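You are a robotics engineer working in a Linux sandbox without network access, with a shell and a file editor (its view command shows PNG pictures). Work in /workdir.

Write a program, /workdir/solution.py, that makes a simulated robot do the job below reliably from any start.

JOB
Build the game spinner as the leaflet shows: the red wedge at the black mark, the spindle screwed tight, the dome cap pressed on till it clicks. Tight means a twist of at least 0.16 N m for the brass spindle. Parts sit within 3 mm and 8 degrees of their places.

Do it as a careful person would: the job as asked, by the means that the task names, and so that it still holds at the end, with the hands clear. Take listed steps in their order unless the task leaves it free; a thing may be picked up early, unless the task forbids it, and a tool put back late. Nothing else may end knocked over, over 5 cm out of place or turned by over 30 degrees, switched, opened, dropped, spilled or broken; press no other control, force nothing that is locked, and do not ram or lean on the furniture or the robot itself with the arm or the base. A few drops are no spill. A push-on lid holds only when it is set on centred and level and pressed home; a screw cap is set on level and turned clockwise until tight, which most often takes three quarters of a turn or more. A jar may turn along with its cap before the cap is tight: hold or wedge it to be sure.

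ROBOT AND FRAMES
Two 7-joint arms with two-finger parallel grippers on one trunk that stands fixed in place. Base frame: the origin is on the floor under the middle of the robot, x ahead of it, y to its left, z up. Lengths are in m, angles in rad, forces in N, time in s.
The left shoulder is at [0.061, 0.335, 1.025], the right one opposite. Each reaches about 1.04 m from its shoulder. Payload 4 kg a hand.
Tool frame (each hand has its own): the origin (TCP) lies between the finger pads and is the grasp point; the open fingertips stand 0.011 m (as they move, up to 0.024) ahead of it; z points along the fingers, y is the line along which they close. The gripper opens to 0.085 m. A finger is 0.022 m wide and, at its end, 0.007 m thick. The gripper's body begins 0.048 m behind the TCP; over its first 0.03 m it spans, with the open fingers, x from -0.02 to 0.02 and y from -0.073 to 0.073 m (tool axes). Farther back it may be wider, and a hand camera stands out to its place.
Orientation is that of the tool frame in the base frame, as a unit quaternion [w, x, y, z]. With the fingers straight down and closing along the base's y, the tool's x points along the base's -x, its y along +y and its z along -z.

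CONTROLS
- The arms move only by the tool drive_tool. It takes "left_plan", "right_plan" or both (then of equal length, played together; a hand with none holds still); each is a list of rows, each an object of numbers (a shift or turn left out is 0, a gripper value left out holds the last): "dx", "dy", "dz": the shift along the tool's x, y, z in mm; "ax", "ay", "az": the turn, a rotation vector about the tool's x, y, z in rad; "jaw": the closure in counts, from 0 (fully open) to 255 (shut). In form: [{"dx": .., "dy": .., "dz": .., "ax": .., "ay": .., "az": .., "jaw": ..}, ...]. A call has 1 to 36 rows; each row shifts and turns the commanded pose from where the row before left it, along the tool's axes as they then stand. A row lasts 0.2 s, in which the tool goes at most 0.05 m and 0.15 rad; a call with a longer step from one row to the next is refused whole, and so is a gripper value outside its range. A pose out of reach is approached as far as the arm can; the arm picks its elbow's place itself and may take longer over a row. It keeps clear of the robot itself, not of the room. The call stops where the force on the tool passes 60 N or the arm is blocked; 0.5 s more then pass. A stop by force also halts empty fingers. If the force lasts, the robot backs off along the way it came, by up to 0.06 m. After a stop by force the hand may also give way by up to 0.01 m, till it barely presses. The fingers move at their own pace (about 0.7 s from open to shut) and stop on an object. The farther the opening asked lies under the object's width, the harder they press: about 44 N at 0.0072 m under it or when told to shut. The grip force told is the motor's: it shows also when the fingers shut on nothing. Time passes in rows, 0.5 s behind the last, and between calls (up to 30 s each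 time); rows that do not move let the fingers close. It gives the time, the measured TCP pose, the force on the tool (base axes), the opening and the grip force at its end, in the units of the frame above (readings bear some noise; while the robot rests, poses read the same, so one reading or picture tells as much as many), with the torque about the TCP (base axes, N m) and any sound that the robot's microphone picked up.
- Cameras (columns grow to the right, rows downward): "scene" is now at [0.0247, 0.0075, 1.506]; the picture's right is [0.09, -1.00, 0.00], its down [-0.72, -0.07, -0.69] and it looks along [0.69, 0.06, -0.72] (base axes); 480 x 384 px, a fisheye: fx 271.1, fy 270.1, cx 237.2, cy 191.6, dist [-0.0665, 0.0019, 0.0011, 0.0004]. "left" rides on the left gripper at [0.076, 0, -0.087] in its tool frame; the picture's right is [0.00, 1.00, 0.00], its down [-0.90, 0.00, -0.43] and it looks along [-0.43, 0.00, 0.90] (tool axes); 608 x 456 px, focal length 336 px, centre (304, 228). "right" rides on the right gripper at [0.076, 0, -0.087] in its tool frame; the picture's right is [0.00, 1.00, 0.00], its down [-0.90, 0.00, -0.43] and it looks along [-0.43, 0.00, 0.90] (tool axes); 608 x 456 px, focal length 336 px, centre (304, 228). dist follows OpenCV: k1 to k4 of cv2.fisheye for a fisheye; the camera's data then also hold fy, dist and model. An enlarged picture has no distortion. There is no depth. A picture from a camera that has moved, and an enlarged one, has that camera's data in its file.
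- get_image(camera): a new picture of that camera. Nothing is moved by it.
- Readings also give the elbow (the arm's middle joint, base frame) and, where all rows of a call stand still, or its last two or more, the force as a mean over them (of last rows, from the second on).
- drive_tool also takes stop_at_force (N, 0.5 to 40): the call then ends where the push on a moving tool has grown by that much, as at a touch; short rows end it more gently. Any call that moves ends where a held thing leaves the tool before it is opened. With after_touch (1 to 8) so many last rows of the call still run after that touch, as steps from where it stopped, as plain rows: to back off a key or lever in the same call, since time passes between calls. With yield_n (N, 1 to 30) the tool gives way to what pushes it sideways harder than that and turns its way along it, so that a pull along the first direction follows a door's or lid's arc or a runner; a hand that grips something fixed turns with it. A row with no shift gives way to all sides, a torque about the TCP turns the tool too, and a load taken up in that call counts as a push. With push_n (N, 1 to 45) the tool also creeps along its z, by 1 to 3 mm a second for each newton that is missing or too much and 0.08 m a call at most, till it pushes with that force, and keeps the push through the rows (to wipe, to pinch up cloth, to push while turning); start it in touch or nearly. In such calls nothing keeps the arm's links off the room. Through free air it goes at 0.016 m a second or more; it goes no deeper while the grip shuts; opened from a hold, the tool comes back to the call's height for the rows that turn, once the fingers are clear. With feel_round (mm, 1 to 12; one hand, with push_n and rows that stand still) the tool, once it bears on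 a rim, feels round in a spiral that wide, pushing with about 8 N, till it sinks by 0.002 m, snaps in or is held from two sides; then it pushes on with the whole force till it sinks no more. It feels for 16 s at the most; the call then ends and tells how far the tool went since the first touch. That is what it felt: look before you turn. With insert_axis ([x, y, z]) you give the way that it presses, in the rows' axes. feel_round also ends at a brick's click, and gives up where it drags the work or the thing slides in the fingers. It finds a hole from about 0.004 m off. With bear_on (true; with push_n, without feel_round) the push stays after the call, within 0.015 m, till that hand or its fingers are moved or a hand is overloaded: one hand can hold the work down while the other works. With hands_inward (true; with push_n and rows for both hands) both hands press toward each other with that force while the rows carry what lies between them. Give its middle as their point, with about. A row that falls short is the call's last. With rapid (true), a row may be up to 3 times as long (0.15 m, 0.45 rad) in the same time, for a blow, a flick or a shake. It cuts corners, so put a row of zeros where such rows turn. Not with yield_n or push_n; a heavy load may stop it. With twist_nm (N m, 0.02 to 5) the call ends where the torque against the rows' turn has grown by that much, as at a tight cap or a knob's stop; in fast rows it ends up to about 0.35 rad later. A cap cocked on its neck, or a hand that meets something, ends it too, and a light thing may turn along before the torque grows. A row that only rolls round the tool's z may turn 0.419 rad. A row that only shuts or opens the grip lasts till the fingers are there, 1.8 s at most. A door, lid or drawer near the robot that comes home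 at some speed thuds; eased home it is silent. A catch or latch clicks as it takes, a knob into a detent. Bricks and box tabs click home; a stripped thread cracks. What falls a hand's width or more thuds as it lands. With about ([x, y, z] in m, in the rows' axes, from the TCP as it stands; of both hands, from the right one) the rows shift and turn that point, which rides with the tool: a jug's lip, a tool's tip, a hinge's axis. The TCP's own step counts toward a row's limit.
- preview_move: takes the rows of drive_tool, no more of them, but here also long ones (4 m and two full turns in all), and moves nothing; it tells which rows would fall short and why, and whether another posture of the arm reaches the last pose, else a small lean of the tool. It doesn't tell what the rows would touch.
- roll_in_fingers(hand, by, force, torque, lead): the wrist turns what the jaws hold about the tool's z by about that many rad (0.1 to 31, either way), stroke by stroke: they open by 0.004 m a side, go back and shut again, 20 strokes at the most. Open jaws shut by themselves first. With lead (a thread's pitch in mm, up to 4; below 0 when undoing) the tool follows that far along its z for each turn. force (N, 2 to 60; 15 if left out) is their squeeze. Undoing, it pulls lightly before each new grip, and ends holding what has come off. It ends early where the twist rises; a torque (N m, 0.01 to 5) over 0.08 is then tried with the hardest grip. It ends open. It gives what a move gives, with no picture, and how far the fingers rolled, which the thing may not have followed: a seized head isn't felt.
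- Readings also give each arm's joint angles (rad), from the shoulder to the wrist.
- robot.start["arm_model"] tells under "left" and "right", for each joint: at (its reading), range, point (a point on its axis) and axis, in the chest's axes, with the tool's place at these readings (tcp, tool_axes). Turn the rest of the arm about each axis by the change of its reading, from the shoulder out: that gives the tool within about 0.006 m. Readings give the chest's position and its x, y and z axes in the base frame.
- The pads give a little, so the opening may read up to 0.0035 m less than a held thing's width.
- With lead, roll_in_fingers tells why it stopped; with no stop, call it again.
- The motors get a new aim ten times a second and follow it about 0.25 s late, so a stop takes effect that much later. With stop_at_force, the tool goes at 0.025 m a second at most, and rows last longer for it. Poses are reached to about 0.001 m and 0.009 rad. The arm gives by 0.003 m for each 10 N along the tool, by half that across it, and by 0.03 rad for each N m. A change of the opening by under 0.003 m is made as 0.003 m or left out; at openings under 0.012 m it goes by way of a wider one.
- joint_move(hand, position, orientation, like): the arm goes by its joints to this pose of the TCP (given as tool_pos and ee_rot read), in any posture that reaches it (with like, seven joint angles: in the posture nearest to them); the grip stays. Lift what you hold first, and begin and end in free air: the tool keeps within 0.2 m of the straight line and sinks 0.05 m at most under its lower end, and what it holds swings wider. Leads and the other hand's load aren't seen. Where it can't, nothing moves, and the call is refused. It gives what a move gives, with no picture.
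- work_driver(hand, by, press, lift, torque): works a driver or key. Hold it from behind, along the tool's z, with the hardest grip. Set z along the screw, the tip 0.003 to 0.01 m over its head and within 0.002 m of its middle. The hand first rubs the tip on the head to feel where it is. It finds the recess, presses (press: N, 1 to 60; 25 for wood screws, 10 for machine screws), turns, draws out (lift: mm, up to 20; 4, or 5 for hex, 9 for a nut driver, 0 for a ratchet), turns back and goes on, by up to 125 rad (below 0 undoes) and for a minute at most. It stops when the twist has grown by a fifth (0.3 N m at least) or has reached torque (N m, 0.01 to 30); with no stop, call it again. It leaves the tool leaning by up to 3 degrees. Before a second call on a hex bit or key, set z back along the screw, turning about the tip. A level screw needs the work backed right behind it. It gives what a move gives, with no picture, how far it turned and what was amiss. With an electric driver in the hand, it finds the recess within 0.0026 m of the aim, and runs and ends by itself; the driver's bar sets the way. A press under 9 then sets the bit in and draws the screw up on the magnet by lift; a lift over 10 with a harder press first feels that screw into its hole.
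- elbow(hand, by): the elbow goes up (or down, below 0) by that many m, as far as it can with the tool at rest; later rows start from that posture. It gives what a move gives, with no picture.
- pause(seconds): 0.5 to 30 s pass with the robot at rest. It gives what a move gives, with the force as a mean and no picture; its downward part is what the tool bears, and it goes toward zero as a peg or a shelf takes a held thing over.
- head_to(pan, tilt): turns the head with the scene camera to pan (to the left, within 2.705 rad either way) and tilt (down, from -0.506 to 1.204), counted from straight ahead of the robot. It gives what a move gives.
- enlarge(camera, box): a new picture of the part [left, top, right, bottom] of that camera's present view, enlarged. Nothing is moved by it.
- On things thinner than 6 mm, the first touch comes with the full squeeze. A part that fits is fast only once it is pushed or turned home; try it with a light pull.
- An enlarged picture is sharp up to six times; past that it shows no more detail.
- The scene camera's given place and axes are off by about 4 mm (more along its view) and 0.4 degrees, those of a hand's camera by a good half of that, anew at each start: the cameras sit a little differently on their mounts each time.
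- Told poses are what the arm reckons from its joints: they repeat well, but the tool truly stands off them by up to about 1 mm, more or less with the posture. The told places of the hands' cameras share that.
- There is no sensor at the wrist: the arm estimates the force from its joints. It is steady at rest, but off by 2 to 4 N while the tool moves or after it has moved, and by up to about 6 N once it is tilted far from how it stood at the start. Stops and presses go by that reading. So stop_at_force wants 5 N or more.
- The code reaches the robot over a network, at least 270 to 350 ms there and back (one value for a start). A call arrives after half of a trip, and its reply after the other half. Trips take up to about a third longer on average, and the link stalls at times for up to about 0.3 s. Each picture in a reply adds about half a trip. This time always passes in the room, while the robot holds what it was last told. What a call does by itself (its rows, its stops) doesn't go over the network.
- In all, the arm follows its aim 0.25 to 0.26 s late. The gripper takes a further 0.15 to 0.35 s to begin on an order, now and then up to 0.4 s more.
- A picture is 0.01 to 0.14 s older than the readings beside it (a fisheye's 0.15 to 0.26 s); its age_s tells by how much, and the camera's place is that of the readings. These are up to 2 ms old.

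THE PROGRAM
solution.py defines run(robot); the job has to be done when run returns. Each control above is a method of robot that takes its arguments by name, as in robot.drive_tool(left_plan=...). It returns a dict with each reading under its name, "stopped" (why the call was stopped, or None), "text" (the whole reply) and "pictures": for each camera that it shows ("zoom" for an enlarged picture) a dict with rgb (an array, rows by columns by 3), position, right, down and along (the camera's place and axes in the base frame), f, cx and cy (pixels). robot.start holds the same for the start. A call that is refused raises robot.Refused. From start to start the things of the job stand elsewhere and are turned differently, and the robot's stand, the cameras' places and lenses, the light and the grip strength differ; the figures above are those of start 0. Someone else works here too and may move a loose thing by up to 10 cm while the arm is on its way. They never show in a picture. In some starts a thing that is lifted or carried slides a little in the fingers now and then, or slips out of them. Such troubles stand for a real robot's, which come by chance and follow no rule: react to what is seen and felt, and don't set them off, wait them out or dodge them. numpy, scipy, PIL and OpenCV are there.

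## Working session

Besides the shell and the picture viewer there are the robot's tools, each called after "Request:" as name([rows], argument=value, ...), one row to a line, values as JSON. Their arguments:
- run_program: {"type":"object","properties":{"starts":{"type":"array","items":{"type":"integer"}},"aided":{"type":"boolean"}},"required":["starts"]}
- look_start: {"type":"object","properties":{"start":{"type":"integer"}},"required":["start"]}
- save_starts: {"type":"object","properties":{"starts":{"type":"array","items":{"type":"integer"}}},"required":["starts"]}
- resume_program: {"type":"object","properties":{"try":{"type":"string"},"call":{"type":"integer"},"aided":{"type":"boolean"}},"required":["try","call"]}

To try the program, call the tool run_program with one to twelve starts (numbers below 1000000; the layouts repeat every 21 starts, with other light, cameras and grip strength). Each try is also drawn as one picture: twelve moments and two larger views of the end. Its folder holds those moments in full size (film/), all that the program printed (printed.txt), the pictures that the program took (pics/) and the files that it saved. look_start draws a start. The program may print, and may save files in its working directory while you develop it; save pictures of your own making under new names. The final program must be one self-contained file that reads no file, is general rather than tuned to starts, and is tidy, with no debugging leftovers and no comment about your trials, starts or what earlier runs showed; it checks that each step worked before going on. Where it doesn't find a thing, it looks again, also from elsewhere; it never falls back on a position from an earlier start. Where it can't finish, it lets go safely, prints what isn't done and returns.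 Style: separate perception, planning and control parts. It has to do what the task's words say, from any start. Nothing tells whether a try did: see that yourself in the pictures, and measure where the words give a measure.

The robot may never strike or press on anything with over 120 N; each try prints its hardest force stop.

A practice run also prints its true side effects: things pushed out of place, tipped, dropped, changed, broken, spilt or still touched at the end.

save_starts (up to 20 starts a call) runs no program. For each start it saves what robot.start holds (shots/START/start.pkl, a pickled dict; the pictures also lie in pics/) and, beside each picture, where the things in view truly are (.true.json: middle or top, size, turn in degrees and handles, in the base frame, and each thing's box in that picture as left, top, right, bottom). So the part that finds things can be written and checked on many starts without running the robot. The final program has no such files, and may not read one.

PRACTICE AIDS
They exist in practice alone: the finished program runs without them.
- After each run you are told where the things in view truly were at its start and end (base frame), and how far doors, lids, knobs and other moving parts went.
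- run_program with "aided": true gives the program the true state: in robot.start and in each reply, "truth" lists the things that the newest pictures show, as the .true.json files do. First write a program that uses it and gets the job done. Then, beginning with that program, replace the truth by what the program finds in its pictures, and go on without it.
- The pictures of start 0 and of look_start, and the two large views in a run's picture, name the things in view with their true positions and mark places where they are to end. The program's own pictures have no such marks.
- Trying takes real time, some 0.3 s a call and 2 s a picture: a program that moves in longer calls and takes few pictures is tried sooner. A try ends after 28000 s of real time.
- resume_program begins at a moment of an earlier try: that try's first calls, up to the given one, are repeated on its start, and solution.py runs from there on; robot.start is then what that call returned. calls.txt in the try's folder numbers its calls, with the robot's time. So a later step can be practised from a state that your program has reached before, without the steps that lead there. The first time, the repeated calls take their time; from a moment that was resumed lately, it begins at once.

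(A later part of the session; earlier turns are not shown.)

```bash
cd /workdir/dev; cat src/k_kin.py src/f_plan.py
```

```text
# --------------------------------------------------------------------------------------
# The robot's build
# --------------------------------------------------------------------------------------

SHOULDER = np.array([0.061, 0.335, 1.025])
UPPER_ARM, FOREARM, HAND = 0.4208, 0.3143, 0.3095
FINGERS_DOWN = np.diag([-1.0, 1.0, -1.0])
FULL_OPENING = 0.0853
CAMERA_PITCH = np.arctan2(0.4303, 0.9027)
CAMERA_MOUNT = Pose([0.0758, 0, -0.0865], turn(-CAMERA_PITCH * Y) @ turn(np.pi / 2 * Z))


def tool_axes(yaw, lean=0.0):
    """Fingers down, then leaning by `lean` towards the heading `yaw`; the camera trails."""
    return turn(yaw * Z) @ turn(-lean * Y) @ FINGERS_DOWN


def fingertip_reach(opening):
    """How far the fingertips stand ahead of the TCP."""
    return np.sqrt(0.0571 ** 2 - (opening / 2 - 0.0053) ** 2) - 0.0328


OPEN_FINGERTIPS = Shape([block((-20, 20), (-73, 73), (-78, -48))], [
    marking(np.array(line) * [1, side, 1], X, 1.0, closed=False) for side in (1, -1) for line in (
        [(8.66, 44.2, 10.6), (8.66, 49.5, 10.6)], [(6, 42.84, 10.6), (-6, 42.84, 10.6)],
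        [(-11, 42.84, 4), (-11, 42.84, -22)])], outlined=0)


@lru_cache(maxsize=None)
def hand_shape(opening_mm):
    """The gripper in the tool's frame: two pads, their links, the body and the camera."""
    half, tip = opening_mm / 2, fingertip_reach(opening_mm * MM) / MM
    pads = [block((-11, 11), (side * half, side * (half + 6.8)), (tip - 37.5, tip), spacing=3) for side in (1, -1)]
    links = [Solid([level(rectangle((-x, x), (side * inner, side * outer)), z) for x, inner, outer, z in (
        (19.5, min(half, 22), max(half + 40, 62), -52), (14, half + 2, half + 26, tip - 37.5),
        (8, half + 6, half + 11, tip - 14))], spacing=5) for side in (1, -1)]
    body = [block((-20, 20), (-73, 73), (-78, -48), spacing=8), lathe([(48, -330), (48, -135), (39, -78)], count=12, spacing=15),
            block((30, 96), (-24, 24), (-125, -93), spacing=8), block((30, 82), (-46, 46), (-175, -135), spacing=10)]
    return Shape(pads + links + body)


def arm_posture(tool):
    """Shoulder-to-wrist distance and the three wrist angles of the left arm, elbow up."""
    to_wrist = tool.p - HAND * tool.z - SHOULDER
    stretch = np.linalg.norm(to_wrist)
    across = unit(np.cross(Z, to_wrist))
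    cosine = (FOREARM ** 2 + stretch ** 2 - UPPER_ARM ** 2) / (2 * FOREARM * stretch)
    forearm = turn(across * np.arccos(np.clip(cosine, -1, 1))) @ unit(to_wrist)
    hinge = unit(np.cross(forearm, tool.z))
    twist = np.arctan2(np.cross(across, hinge) @ forearm, across @ hinge)
    roll = np.arctan2(np.cross(hinge, -tool.y) @ tool.z, hinge @ -tool.y)
    return stretch, twist, between(forearm, tool.z), roll


def ease_of_fold(posture):
    """Above zero where the arm is not folded too tightly and its wrist is not near flipping over."""
    stretch, twist, bend, _ = posture
    return min((stretch - 0.262) / 0.04, (1.9 - abs(twist)) / 0.6, (bend - 0.2) / 0.2)


def ease_of_reach(tool):
    """Above zero where the arm holds this pose; 1 where it is well away from every limit."""
    stretch, _, bend, roll = posture = arm_posture(tool)
    return min(ease_of_fold(posture), (0.722 - stretch) / 0.02, (1.98 - bend) / 0.15, (2.98 - abs(roll)) / 0.6, 1.0)


def sweep(start, end, step, start_roll=None):
    """Poses along the straight way, turning the way round that the wrist's roll allows."""
    tilts = [turn_vector(swing(-Z, pose.z)) for pose in (start, end)]
    yaws = [azimuth(-turn(-tilt) @ pose.x) for tilt, pose in zip(tilts, (start, end))]
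    spin = wrap(yaws[1] - yaws[0])

    def at(share):
        tilt = turn(tilts[0] + share * (tilts[1] - tilts[0]))
        return Pose(start.p + share * (end.p - start.p), tilt @ tool_axes(yaws[0] + share * spin))

    if start_roll is not None:
        roll = np.unwrap([start_roll] + [arm_posture(at(share))[3] for share in np.linspace(0, 1, 13)])[-1]
        if abs(roll) > np.pi + 0.05:
            spin += 2 * np.pi * np.sign(roll)
    angle = abs(spin) + np.linalg.norm(tilts[1] - tilts[0])
    count = int(np.ceil(max(np.linalg.norm(end.p - start.p) / step, angle / 0.14, 1)))
    return [at(share) for share in np.arange(1, count + 1) / count]


def trace(start, corners, step, roll):
    """Poses straight from corner to corner, with each corner given twice so that it is not cut."""
    poses = [start]
    for corner in corners:
        poses += sweep(poses[-1], corner, step, roll) + [corner]
        roll = arm_posture(corner)[3]
    return poses[1:]


# --------------------------------------------------------------------------------------
# Planning: where to look from, how to take a part, where to put it, and the way there
# --------------------------------------------------------------------------------------

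YAWS = np.radians(np.arange(0, 360, 15))

# Where to search from: the point looked at in the board's frame, the distance, and the heading.
STATIONS = [(0, 0.21, 0.36, 0.4), (0, -0.21, 0.36, 0.4), (-0.29, -0.12, 0.4, 0.4), (-0.29, 0.17, 0.4, 0.4),
            (0.14, 0, 0.28, 0.4), (-0.16, 0, 0.28, 1.6), (-0.42, -0.1, 0.34, 2.1), (-0.42, 0.2, 0.34, 3.1),
            (0.14, 0.2, 0.28, -1.6), (0.14, -0.2, 0.28, -1.6), (0, 0, 0.3, 3.1), (-0.22, -0.2, 0.3, -1.6),
            (-0.22, 0.2, 0.3, -1.6), (0.14, 0, 0.24, 1.6), (0.14, 0, 0.24, -1.6)]


def obstacles(scene, but=None):
    """All that the hand has to keep off. A part behind the board shows that the leaflet stands behind it."""
    backs = [(scene.board.inverse() @ pose)(shape.corners)[:, 0].max() for shape, pose in scene.things()]
    leaflet = scene.board @ Pose(np.clip(max(backs, default=0) + 2 * MM - LEAFLET_ROOM.low[0], 0, 0.03) * X)
    return [(TABLE, scene.board), (BOARD, scene.board), (BASE, scene.base), (LEAFLET_ROOM, leaflet)] + scene.things(but)


def keeps_off(shape, pose, things, margin):
    for other, place in things:
        if np.linalg.norm(pose(shape.middle) - place(other.middle)) < shape.radius + other.radius + margin:
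            relative = place.inverse() @ pose
            if (other.clearance(relative(shape.points), margin) < margin
                    or shape.clearance(relative.inverse()(other.points), margin) < margin):
                return False
    return True


def hand(opening):
    return hand_shape(round(opening / MM))


def viewpoint(scene, point, distance, yaw, slant=0.3, suits=lambda eye: True):
    """A tool pose that has `point` in the clear upper part of the picture, as near as may be to
    looking towards the heading `yaw`, `slant` off straight down, from a place that `suits`."""
    things = obstacles(scene)
    tall = [(shape, pose) for shape, pose in things[2:] if shape.clearance(pose.inverse()([point]), 0.01) >= 0.01]
    options = [(0.2 * abs(turn_by) + abs(lean) + 4 * back, yaw + turn_by, slant + lean, distance + back)
               for turn_by in wrap(YAWS) for lean in np.arange(-0.45, 0.5, 0.15) for back in (0, 0.04, 0.08)]
    for _, yaw, slant, distance in sorted(options):
        axes = tool_axes(yaw, slant - CAMERA_PITCH + 0.17)
        eye = point - distance * (np.sin(slant) * heading(yaw) - np.cos(slant) * Z)
        tool = Pose(eye - axes @ CAMERA_MOUNT.p, axes)
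        if (suits(eye) and ease_of_reach(tool) > 0.5
                and not any(shape.hides(pose.inverse()([point]), pose.inverse()(eye), 6 * MM)[0] for shape, pose in tall)
                and all(keeps_off(hand(opening), tool, things, 0.02) for opening in (0.02, FULL_OPENING))):
            return tool
    return None


def route(scene, start, goal, roll, opening, part=None, held=None):
    """The corners of a way straight up, across at the lowest height that clears everything, and
    straight down. It bulges away from the shoulder where the arm would fold too tightly."""
    things = obstacles(scene, part)
    bodies = [(hand(opening), Pose())] + ([(part.shape, held)] if part else [])
    ways = []
    for bulge in (0, 0.06, 0.12, 0.18):
        for height in min(start.p[2], goal.p[2]) + np.arange(0, 0.2, 0.012):
            first, last = (pose.shifted(max(0, height - pose.p[2]) * Z) for pose in (start, goal))
            corners = [first] + [pose.shifted(bulge * unit(flat(pose.p - SHOULDER))) for pose in (first, last) if bulge] + [last]
            poses = [first] + trace(first, corners[1:], 0.012, roll)
            if all(keeps_off(shape, tool @ place, things, 0.012) for tool in poses for shape, place in bodies):
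                break
        ways.append((min(ease_of_fold(arm_posture(tool)) for tool in poses), corners))
        if ways[-1][0] > min(0.1, *(ease_of_fold(arm_posture(tool)) - 0.1 for tool in (first, last))):
            return corners
    return max(ways, key=lambda way: way[0])[1]


@lru_cache(maxsize=None)
def holds(part):
    """Ways for the pads to lie on the part: (cost, lean, the part's pose in the tool's frame)."""
    _, _, bottom, top = part.grip
    tip, result = fingertip_reach(part.width), []
    line = part.grip_point + np.linspace(-0.5, 0.5, 15)[:, None] * (top - bottom) * MM * Z
    for lean in np.radians(np.unique(np.outer([1, -1], [0, 7, 14, 21, 30, 38, 45, 52, 60, 68, 90, 135]))):
        axes = turn(lean * Y) @ FINGERS_DOWN
        for aside in np.array([0, 3, -3, 5.5, -5.5, 8, -8]) * MM:
            for depth in np.array([10, 8, 6.5, 5, 4, 3, 2, 1, 0]) * MM:
                held = Pose([aside, 0, tip - depth] - axes @ part.grip_point, axes)
                x, _, z = held(line).T
                cover = np.clip(np.minimum(11 * MM - np.abs(x), tip - z) / (2.5 * MM), 0, 1).mean()
                if cover > 0.35:
                    result.append((1 - cover + 30 * abs(aside), lean, held))
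    return result


def awkwardness(tool):
    """What it costs to work with the tool at this pose; infinite where the arm cannot."""
    ease, slope = ease_of_reach(tool), between(tool.z, -Z)
    if slope > 1.1 or ease < 0.03 or ease_of_reach(tool.shifted(0.05 * Z)) < 0:
        return np.inf
    return slope ** 2 + 0.3 * (1 - ease) ** 2


def has_room(part, pose, held, things, margin=1.3 * MM):
    """Whether the hand, shut on the part and open around it, stays off everything else."""
    tool = pose @ held.inverse()
    return (keeps_off(hand(part.width), tool, things, margin)
            and keeps_off(hand(part.gape), tool, things + [(part.shape, pose)], margin))


def spun(part, pose):
    """The poses that differ from this one only by a turn about the part's grip."""
    return [pose.turned(turn(yaw * pose.z), pose(part.grip_point)) for yaw in YAWS]


def nearest_turn(part, pose, like):
    """The pose, for a round part turned about its axis to be most like the other."""
    return Pose(pose.p, swing(like.z, pose.z) @ like.R) if part.is_round else pose


def centred(part, held):
    """Where the closing pads push the part: its grip midway between them and parallel to them."""
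    held = held.turned(swing(held.z, held.z * [1, 0, 1]), held(part.grip_point))
    return held.shifted(-held(part.grip_point)[1] * Y)


def free_spots(scene, part, near):
    """Bare, level places on the board or the table, the handiest first."""
    room = part.shape.radius + 0.025

    def bare(spot):
        around = [spot + room * heading(yaw) for yaw in YAWS[::2]]
        return (np.ptp([scene.ground(point) for point in around]) < MM and not scene.over(BASE, scene.base, spot)
                and all(np.linalg.norm(flat(spot - pose(shape.middle))) > shape.radius + room for shape, pose in scene.things(part)))

    spots = scene.board([(x, y, 0) for x in np.arange(-0.335, 0.04, 0.035) for y in np.arange(-0.245, 0.25, 0.035)])
    return sorted(filter(bare, spots), key=lambda spot: (
        np.linalg.norm(spot - near) + 4 * abs(np.linalg.norm(flat(spot - SHOULDER)) - 0.48)))[:12:3]


def seat_places(scene, part):
    goal = scene.seat(part).shifted(part.travel * Z)
    return spun(part, goal) if part.is_round else [goal]


def table_places(scene, part, held, spots, tilts):
    """Poses on the spots with the part tilted by one of `tilts`, and the hand as upright as that allows."""
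    places = []
    for yaw in YAWS[::2]:
        axes = tool_axes(yaw) @ held.R
        righting = turn_vector(swing(axes[:, 2], Z))
        for tilt in tilts:
            righted = turn(righting - tilt * unit(righting)) @ axes
            places += [scene.resting(part, righted, spot) for spot in spots]
    return places


def best_place(part, held, places, things):
    """The least awkward of the places at which the hand has room to let the part go: (cost, pose)."""
    costs = [awkwardness(place @ held.inverse()) for place in places]
    for index in np.argsort(costs, kind="stable")[:24]:
        if costs[index] < np.inf and has_room(part, places[index], held, things):
            return costs[index], places[index]
    return np.inf, None


def grips(part, pose, most_lean):
    """Ways to take the part at this pose, the cheapest first: (cost, the part's pose, its pose in the tool's frame)."""
    sides = [pose] + ([pose.turned(turn(np.pi * pose.x), pose(part.shape.middle))] if part.kind == "ring" else [])
    options = []
    for side in sides:
        for turned in spun(part, side):
            reach = {}
            for cost, lean, held in holds(part):
                if lean not in reach:
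                    reach[lean] = awkwardness(turned @ held.inverse()) if abs(lean) < most_lean else np.inf
                if reach[lean] < np.inf:
                    grip = (turned, held) if part.is_round else (side, held @ turned.inverse() @ side)
                    options.append((cost + reach[lean], *grip))
    return sorted(options, key=lambda option: option[0])


@dataclass
class Transfer:
    source: Pose        # the part where it lies
    held: Pose          # the part in the tool's frame
    goal: Pose          # the part where it is let go
    seating: bool       # whether that is its seat, or only a stop on the table


def plan_transfer(scene, part, pose):
    """Takes the part to its seat if one grip will do; else stands it up, or lays it down where it can be stood up."""
    things, spots = obstacles(scene, part), free_spots(scene, part, pose.p)
    stages = [(True, 0.95, lambda held: seat_places(scene, part)),
              (False, 1.6, lambda held: table_places(scene, part, held, spots, part.safe_tilts))]
    if part.is_round:
        stages.append((False, 2.5, lambda held: table_places(scene, part, held, spots, [np.pi / 2])))
    for seating, most_lean, places in stages:
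        least, best, tried = np.inf, None, {}
        for cost, source, held in grips(part, pose, most_lean):
            if cost + min([value for value in tried.values() if value < np.inf], default=0) - 0.1 * part.is_round > least - 0.1 or len(tried) > 150:
                break
            if held not in tried and has_room(part, source, held, things):
                tried[held], goal = best_place(part, held, places(held), things)
                if cost + tried[held] < least:
                    least, best = cost + tried[held], Transfer(source, held, goal, seating)
        if best:
            return best
    return None
```

```bash
cd /workdir/dev; cat src/m_arm.py src/p_job.py
```

```text
# --------------------------------------------------------------------------------------
# Control: the arm and its camera
# --------------------------------------------------------------------------------------

class Arm:
    """Turns poses in the base frame into rows, and keeps track of the commanded pose that they add to."""

    def __init__(self, robot, side):
        self.robot, self.side, self.sounds = robot, side, ""
        self.read(robot.start)
        self.aim, self.gape = self.pose, FULL_OPENING

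    def read(self, reply):
        w, x, y, z = reply[f"{self.side}_ee_rot"]
        self.pose = Pose(reply[f"{self.side}_tool_pos"], Rotation.from_quat([x, y, z, w]).as_matrix())
        self.opening = reply[f"{self.side}_opening"]
        self.roll = reply[f"{self.side}_joint angles"][6]
        self.sounds += str(reply.get("heard") or "")
        return reply["stopped"]

    def drive(self, poses, **options):
        """Runs through the poses. Gives the reason for a stop, or None."""
        jaw = int(np.clip(round((FULL_OPENING - self.gape) / (0.335 * MM)), 0, 255))
        for first in range(0, len(poses), 36):
            rows = []
            for pose in poses[first:first + 36]:
                step = self.aim.inverse() @ pose
                shift, twist = np.round(step.p / MM, 1), np.round(turn_vector(step.R), 3)
                rows.append(dict(zip(("dx", "dy", "dz", "ax", "ay", "az"), map(float, [*shift, *twist])), jaw=jaw))
                self.aim = self.aim @ Pose(shift * MM, turn(twist))
            stopped = self.read(self.robot.drive_tool(**{f"{self.side}_plan": rows}, **options))
            self.follow_reading()
            if stopped:
                return stopped
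        return None

    def follow_reading(self):
        """Draws the reckoned aim towards the reading: gently while it is within the arm's precision."""
        miss, twist = self.pose.p - self.aim.p, turn_vector(self.pose.R @ self.aim.R.T)
        self.aim = Pose(self.aim.p + miss - 0.85 * np.clip(miss, -0.7 * MM, 0.7 * MM),
                        turn(twist - 0.85 * np.clip(twist, -0.007, 0.007)) @ self.aim.R)

    def move(self, *goals, step=0.04, **options):
        """Straight from goal to goal, with a still row at each."""
        poses, roll = [self.aim], self.roll
        for goal in goals:
            poses += sweep(poses[-1], goal, step, roll) + [goal]
            roll = arm_posture(goal)[3]
        return self.drive(poses[1:], **options)

    def lower(self, goal, force=6):
        """Creeps to the goal. Gives True if it met something on the way."""
        return bool(self.drive(sweep(self.aim, goal, 2 * MM), stop_at_force=force))

    def rise(self, by):
        return self.move(self.aim.shifted(by * Z), step=0.01)

    def open_to(self, gape):
        self.gape = gape
        return self.drive([self.aim])

    def line_up(self, goal, point, finely):
        """Brings `point` (tool frame) over its place at the goal; `finely` takes up the last half millimetre by leaning."""
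        self.move(goal, step=0.01)
        for _ in range(2):
            miss = flat(goal(point) - self.pose(point))
            lever = self.pose(point) - self.pose.p
            if np.linalg.norm(miss) > 0.85 * MM:
                self.move(self.aim.shifted(miss))
            elif finely and np.linalg.norm(miss) > 0.3 * MM and lever[2] < -0.01 and between(self.pose.z, goal.z) < 0.02:
                self.move(Pose(self.aim.p, turn(np.cross(Z, miss) / lever[2]) @ self.aim.R))

    def push(self, force):
        self.drive([self.aim] * 8, push_n=force)

    def screw(self, torque):
        """Turns what is between the jaws down its thread. Gives True once the twist has reached `torque`."""
        stopped = self.read(self.robot.roll_in_fingers(hand=self.side, by=12, lead=THREAD_LEAD, torque=torque))
        self.aim, self.gape = self.pose, self.opening
        return "rose to the torque" in (stopped or "")


class Camera:
    def __init__(self, robot, arm):
        self.robot, self.arm = robot, arm
        self.mount, self.balance = CAMERA_MOUNT, np.ones(3)
        self.first = self.view(robot.start["pictures"][arm.side])

    def view(self, picture):
        return View(picture, self.arm.opening, self.mount, self.balance)

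    def wide(self):
        return self.view(self.robot.get_image(camera=self.arm.side)["pictures"][self.arm.side])

    def close_up(self, point, radius):
        """An enlarged picture that takes in `radius` around the point."""
        camera, size = self.arm.pose @ self.mount, self.first.size
        depth = max((point - camera.p) @ camera.z, 0.05)
        half = size / 2 * np.clip(2 * self.first.focal * radius / depth / size[1], 1 / 6, 1)
        middle = np.clip(self.first.project(point, camera), half, size - half)
        box = [int(round(value)) for value in (*(middle - half), *(middle + half))]
        return self.view(self.robot.enlarge(camera=self.arm.side, box=box)["pictures"]["zoom"])


# --------------------------------------------------------------------------------------
# Control: the job
# --------------------------------------------------------------------------------------

class Setback(Exception):
    """A step went wrong in a way that a fresh look and another try may mend."""


class Unfinished(Exception):
    """The job cannot go on."""


class Job:
    def __init__(self, robot):
        self.robot = robot
        self.arm = Arm(robot, "left")
        self.camera = Camera(robot, self.arm)
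        self.scene = None
        self.load = self.held = None    # the part in the fingers, and its pose in the tool's frame
        self.to_do = [f"fit the {part.name}" for part in LEAFLET_ORDER]

    # Moving

    def go(self, goal, gape=None):
        """Takes the hand, with what it holds, over everything on the table to the goal."""
        arm = self.arm
        for _ in range(2):
            first, last = route(self.scene, arm.aim, goal, arm.roll, max(arm.opening, gape or 0), self.load, self.held)
            stopped = arm.move(first, step=0.02) if first.p[2] > arm.aim.p[2] + MM else None
            arm.gape = arm.gape if gape is None else gape
            stopped = stopped or arm.move(*([last] if last.p[2] > goal.p[2] + MM else []), goal)
            self.check_load()
            if not stopped and np.linalg.norm(arm.pose.p - goal.p) < 0.01 and between(arm.pose.x, goal.x) < 0.1:
                return
            arm.rise(0.03)
        raise Setback("the arm did not get to its goal")

    def check_load(self):
        if self.load and abs(self.arm.opening - self.load.width) > 4 * MM:
            self.scene.loose[self.load] = self.scene.resting(self.load, np.eye(3), self.arm.pose.p)
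            self.load = None
            raise Setback("the part is not in the fingers")

    def look_at(self, point, distance, yaw=None, slant=0.3, away_from=None):
        yaw = azimuth(-self.arm.pose.x) if yaw is None else yaw
        goal = viewpoint(self.scene, point, distance, yaw, slant, away_from)
        if goal is None:
            raise Setback("there is no place to look from")
        self.go(goal)

    # Finding

    def park_other_arm(self):
        other = Arm(self.robot, "right")
        other.drive(sweep(other.aim, Pose([0.4, -0.3, 1.12], other.aim.R), 0.04))

    def find_base(self):
        """Looks for the wheel, from ever new places if need be, then for its mark from above."""
        view = self.camera.wide() if self.scene else self.camera.first
        for x, y in [(0.55, 0.35), (0.55, 0.1), (0.55, 0.6), (0.4, 0.35), (0.6, 0.35)]:
            hub = find_wheel(view, np.arange(0.7, 0.87, 0.012))
            for yaw in () if hub is None else (-0.5, -1.6):
                goal = viewpoint(self.scene or Scene(Pose(hub)), hub, 0.3, yaw, 0.35)
                if goal and not self.arm.move(self.arm.aim.shifted(max(0, goal.p[2] - self.arm.aim.p[2]) * Z), goal):
                    view = self.camera.wide()
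                    centre = find_wheel(view, hub[2] + np.arange(-16, 17, 4) * MM, hub)
                    base = None if centre is None else find_mark(view, centre)
                    if base:
                        return view, refine([view], BASE, base, (3, 3, 3, 0, 0, 0.03))
            self.arm.move(Pose([*self.arm.aim.p[:2], 1.08], self.arm.aim.R), Pose([x, y, 1.08], tool_axes(-0.4)))
            view = self.camera.wide()
        raise Unfinished("the spinner's base was not found")

    def set_up(self):
        """Finds the base, and calibrates the camera on it from five sides."""
        self.park_other_arm()
        view, base = self.find_base()
        self.scene = Scene(base)
        self.camera.balance = white_balance(view, base)
        views = []
        for yaw, slant in ((-0.5, 0.55), (-1.6, 0.25), (-3.1, 0.1), (-4.7, 0.4), (-5.8, 0.25)):
            self.look_at(base.p - 0.03 * heading(yaw), 0.25, yaw, slant)
            views.append(self.camera.wide())
        self.camera.mount, base = calibrate(views, base)
        if np.median([edge_support(view, BASE, base) for view in views]) < 0.6:
            raise Setback("the views of the base do not agree")
        self.scene = Scene(base)
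        self.scene.board = refine(views, BOARD, base, (8, 8, 0, 0, 0, 0.03), [(BASE, base)], (10, 6, 3, 1.5))

    def spot(self, view, part, thorough, ruled_out=()):
        """Looks closer at the places where a wide picture hints at the part. Gives (merit, pose), the best first."""
        finds = []
        points = [point for point in sightings(view, self.scene, part, thorough)
                  if all(np.linalg.norm(flat(point - other)) > 0.015 for other in ruled_out)]
        for point in points[:7 if thorough else 4]:
            finds.append(recognise(self.camera.close_up(point, part.shape.radius + 0.025), self.scene, part, point, 0.02))
            if finds[-1][0] > BEYOND_DOUBT:
                break
        return sorted((find for find in finds if find[0] > BORNE_OUT), key=lambda find: -find[0])

    def tour(self, stations):
        """Gives a wide picture from each of the stations that the arm can get to."""
        for x, y, distance, yaw in stations:
            try:
                self.look_at(self.scene.board([x, y, BOARD_TOP]), distance, yaw, 0.25)
            except Setback:
                continue
            yield self.camera.wide()

    def survey(self):
        """Notes where the parts lie, so that the hand can keep off them."""
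        merits = dict.fromkeys([*WEDGES, ARROW, SPINDLE, CAP, BUSH, COLLAR], 0.0)
        for view in self.tour(STATIONS[:6]):
            for part in merits:
                for merit, pose in self.spot(view, part, False)[:1] if merits[part] < BEYOND_DOUBT else ():
                    if merit > merits[part]:
                        merits[part], self.scene.loose[part] = merit, pose
            if min(merits.values()) > BEYOND_DOUBT:
                break

    def measure(self, part, guess):
        """The part's pose from close by, if it lies about as guessed; else None."""
        scene, point = self.scene, guess(part.shape.middle)
        self.look_at(point, 0.22)
        first = self.camera.close_up(point, part.shape.radius + 0.025)
        merit, pose = max(fit_loose([first], scene, part, guess), recognise(first, scene, part, point, 0.02), key=lambda fit: fit[0])
        if merit > BORNE_OUT - 0.1 and (pose.tilt > 1e-3 or merit < BEYOND_DOUBT):
            point = pose(part.shape.middle)
            self.look_at(point, 0.22, azimuth(-self.arm.pose.x), 0.3, first.camera.p)
            second = self.camera.close_up(point, part.shape.radius + 0.025)
            merit, pose = fit_pair(first, second, scene, part, pose)
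        return pose if merit > BORNE_OUT else None

    def guesses(self, part, ruled_out):
        """Poses that the loose part may have: as last seen, then close to that, then anywhere on the table."""
        last, stations = self.scene.loose.pop(part, None), STATIONS
        if last:
            yield last
            ruled_out.clear()
            x, y, _ = self.scene.board.inverse()(last(part.shape.middle))
            stations = [(x, y, 0.34, None)] + sorted(STATIONS, key=lambda station: np.hypot(station[0] - x, station[1] - y))
        for view in self.tour(stations):
            yield from (pose for _, pose in self.spot(view, part, True, ruled_out))

    def locate(self, part):
        """The loose part's exact pose."""
        ruled_out = []
        for guess in self.guesses(part, ruled_out):
            with suppress(Setback):
                pose = self.measure(part, guess)
                if pose:
                    self.scene.loose[part] = pose
                    return pose
            ruled_out.append(guess(part.shape.middle))
        raise Setback(f"the {part.name} was not found")

    def update_base(self, view):
        hidden_by = [(self.load.shape, view.tool @ self.held)] if self.load else []
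        base = fit_base(view, self.scene, hidden_by)
        if base is None:
            _, base = self.find_base()
        self.scene.base = base

    def is_seated(self, part):
        """Looks from where the hand is whether the part sits in its place."""
        scene = self.scene
        self.update_base(self.camera.wide())
        seat_pose = scene.seat(part).shifted(0 if part in scene.fitted else part.travel * Z)
        view = self.camera.close_up(seat_pose(part.shape.middle), part.shape.radius + 0.012)
        merit, pose = fit_seated(view, scene, part, seat_pose)
        if merit > BORNE_OUT and part not in scene.fitted:
            scene.loose[part] = pose
        return merit > BORNE_OUT and sits(part, pose, seat_pose)

    # Handling

    def pick(self, part, transfer):
        arm, scene = self.arm, self.scene
        tool = transfer.source @ transfer.held.inverse()
        lift = transfer.source(part.shape.corners)[:, 2].max() - tool(hand(part.gape).corners)[:, 2].min() + 0.014
        self.go(tool.shifted(lift * Z), part.gape)
        view = self.camera.close_up(transfer.source(part.shape.middle), part.shape.radius + 0.012)
        source = fit_again(view, scene, part, transfer.source)
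        if source is None:
            raise Setback("the part is no longer where it was")
        scene.loose[part] = source
        tool = source @ transfer.held.inverse()
        arm.move(tool.shifted(lift * Z))
        if arm.lower(tool, 8) and arm.pose.p[2] > tool.p[2] + 1.5 * MM:
            arm.rise(lift)
            raise Setback("the fingers met something on their way down")
        self.load, self.held = part, centred(part, arm.pose.inverse() @ source)
        arm.open_to(0)
        if abs(arm.opening - part.width) > 3 * MM:
            self.load = None
            arm.open_to(part.gape)
            raise Setback("the fingers did not close on the part")
        arm.rise(0.015)
        self.check_load()

    def measure_held(self):
        part = self.load
        view = self.camera.close_up((self.arm.pose @ self.held)(part.shape.middle), part.shape.radius + 0.01)
        held = fit_held(view, part, self.held)
        self.held = held or self.held
        return held is not None

    def release(self):
        part, self.load = self.load, None
        self.scene.loose[part] = self.arm.pose @ self.held
        self.arm.open_to(part.gape)
        tips = self.arm.pose(hand(part.gape).corners)[:, 2].min()
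        self.arm.rise(max(0.02, self.scene.loose[part](part.shape.corners)[:, 2].max() - tips + 0.015))

    def insert(self, goal):
        """Lines the held part up over its seat by sight and lowers it. Gives True if it went all the way."""
        arm, scene, part = self.arm, self.scene, self.load
        above = (part.entry - part.seat.p[2] - part.travel + 6 * MM) * Z
        self.go((goal @ self.held.inverse()).shifted(above + 4 * MM * Z))
        for attempt in range(4):
            if not self.measure_held():
                return False
            self.update_base(self.camera.wide())
            goal = nearest_turn(part, scene.seat(part).shifted(part.travel * Z), goal)
            tool = goal @ self.held.inverse()
            if not (within_reach(tool, 0) and has_room(part, goal, self.held, obstacles(scene, part), 0.3 * MM)):
                return False
            if np.linalg.norm(flat(tool.p - arm.pose.p)) > 0.01 or between(tool.z, arm.pose.z) > 0.1:
                self.go(tool.shifted(above + 4 * MM * Z))
                continue
            arm.line_up(tool.shifted(above), self.held(flat(part.grip_point)), part.kind == "wedge")
            arm.lower(arm.aim.shifted(-above - 3 * MM * Z), 6 + 3 * attempt)
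            self.check_load()
            if arm.pose.p[2] < tool.p[2] + 1.8 * MM:
                return True
            arm.rise(tool.p[2] + above[2] + 4 * MM - arm.pose.p[2])
            self.check_load()
        return False

    def set_down(self, goal=None):
        """Puts the held part on the table, at the goal or upright at a free spot."""
        arm, scene, part = self.arm, self.scene, self.load
        if goal is None:
            now = arm.pose @ self.held
            goals = [scene.resting(part, axes, spot) for tilt in (swing(now.z, Z), np.eye(3))
                     for spot in free_spots(scene, part, now.p) for axes in [turn(yaw * Z) @ tilt @ now.R for yaw in YAWS[::6]]]
            goal = find_place(part, self.held, goals, obstacles(scene, part)[1:], 0.05) or goals[0]
        self.go((goal @ self.held.inverse()).shifted(0.015 * Z))
        self.measure_held()
        tool = goal @ self.held.inverse()
        arm.move(tool.shifted(0.012 * Z))
        arm.lower(tool.shifted(-0.01 * Z))
        self.release()

    def fit(self, part):
        """Brings the part to its seat, starting afresh from wherever a setback leaves it."""
        problem = None
        for _ in range(8):
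            try:
                if self.load:
                    self.set_down()
                pose = self.locate(part)
                if not sits(part, pose, self.scene.seat(part).shifted(part.travel * Z)):
                    transfer = plan_transfer(self.scene, part, pose)
                    if transfer is None:
                        raise Setback("the fingers cannot get at it")
                    self.pick(part, transfer)
                    if not transfer.seating:
                        self.set_down(transfer.goal)
                        continue
                    if not self.insert(transfer.goal):
                        raise Setback("it did not go into its place")
                    self.release()
                if self.is_seated(part):
                    del self.scene.loose[part]
                    self.scene.fitted.append(part)
                    return
            except Setback as setback:
                problem = setback
        raise Unfinished(f"the {part.name} could not be fitted: {problem}")

    def over_the_pin(self, height):
        """The upright tool pose on the spindle's axis that is easiest to reach."""
        return max((Pose(self.scene.base(height * Z), tool_axes(yaw)) for yaw in YAWS), key=lambda tool: (
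            round(ease_of_reach(tool), 1), -abs(arm_posture(tool)[3] - self.arm.roll)))

    def tighten_spindle(self):
        arm = self.arm
        tool = self.over_the_pin(SPINDLE.seat.p[2] + SPINDLE.travel + 0.03)
        self.go(tool.shifted(0.075 * Z), SPINDLE.gape)
        self.update_base(self.camera.wide())
        tool = Pose(self.scene.base.p + (tool.p - self.scene.base.p)[2] * Z, tool.R)
        arm.move(tool.shifted(0.075 * Z), tool.shifted(0.03 * Z))
        arm.lower(tool, 8)
        in_a_row = 0
        for _ in range(9):
            in_a_row = in_a_row + 1 if arm.screw(TIGHTENING_TORQUE) else 0
            if in_a_row == 2:
                break
        arm.rise(0.06)
        if in_a_row < 2 or not self.is_seated(SPINDLE):
            raise Unfinished("the spindle did not screw down tight")

    def press_cap(self):
        arm, top = self.arm, CAP.seat.p[2] + CAP.travel + CAP.shape.high[2]
        for force in (20, 32, 45):
            if "snap" in arm.sounds:
                return
            tool = self.over_the_pin(top + fingertip_reach(0))
            self.go(tool.shifted(0.02 * Z), 0)
            arm.move(tool.shifted(5 * MM * Z), step=0.01)
            arm.lower(arm.aim.shifted(-9 * MM * Z))
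            arm.push(force)
            arm.rise(0.02)
        if "snap" not in arm.sounds:
            raise Unfinished("the dome cap did not click")

    def build(self):
        self.set_up()
        self.survey()
        for part in LEAFLET_ORDER:
            self.arm.sounds = ""
            self.fit(part)
            if part is SPINDLE:
                self.tighten_spindle()
            if part is CAP:
                self.press_cap()
            self.to_do.pop(0)

    def withdraw(self):
        if self.load:
            with suppress(Setback):
                self.set_down()
        self.arm.gape = FULL_OPENING
        self.arm.rise(max(0.02, 1.0 - self.arm.pose.p[2]))


def run(robot):
    job = Job(robot)
    try:
        job.build()
    except (Unfinished, Setback, robot.Refused) as problem:
        print(f"Stopped: {problem}. Not done: {', '.join(job.to_do)}.")
    job.withdraw()
```

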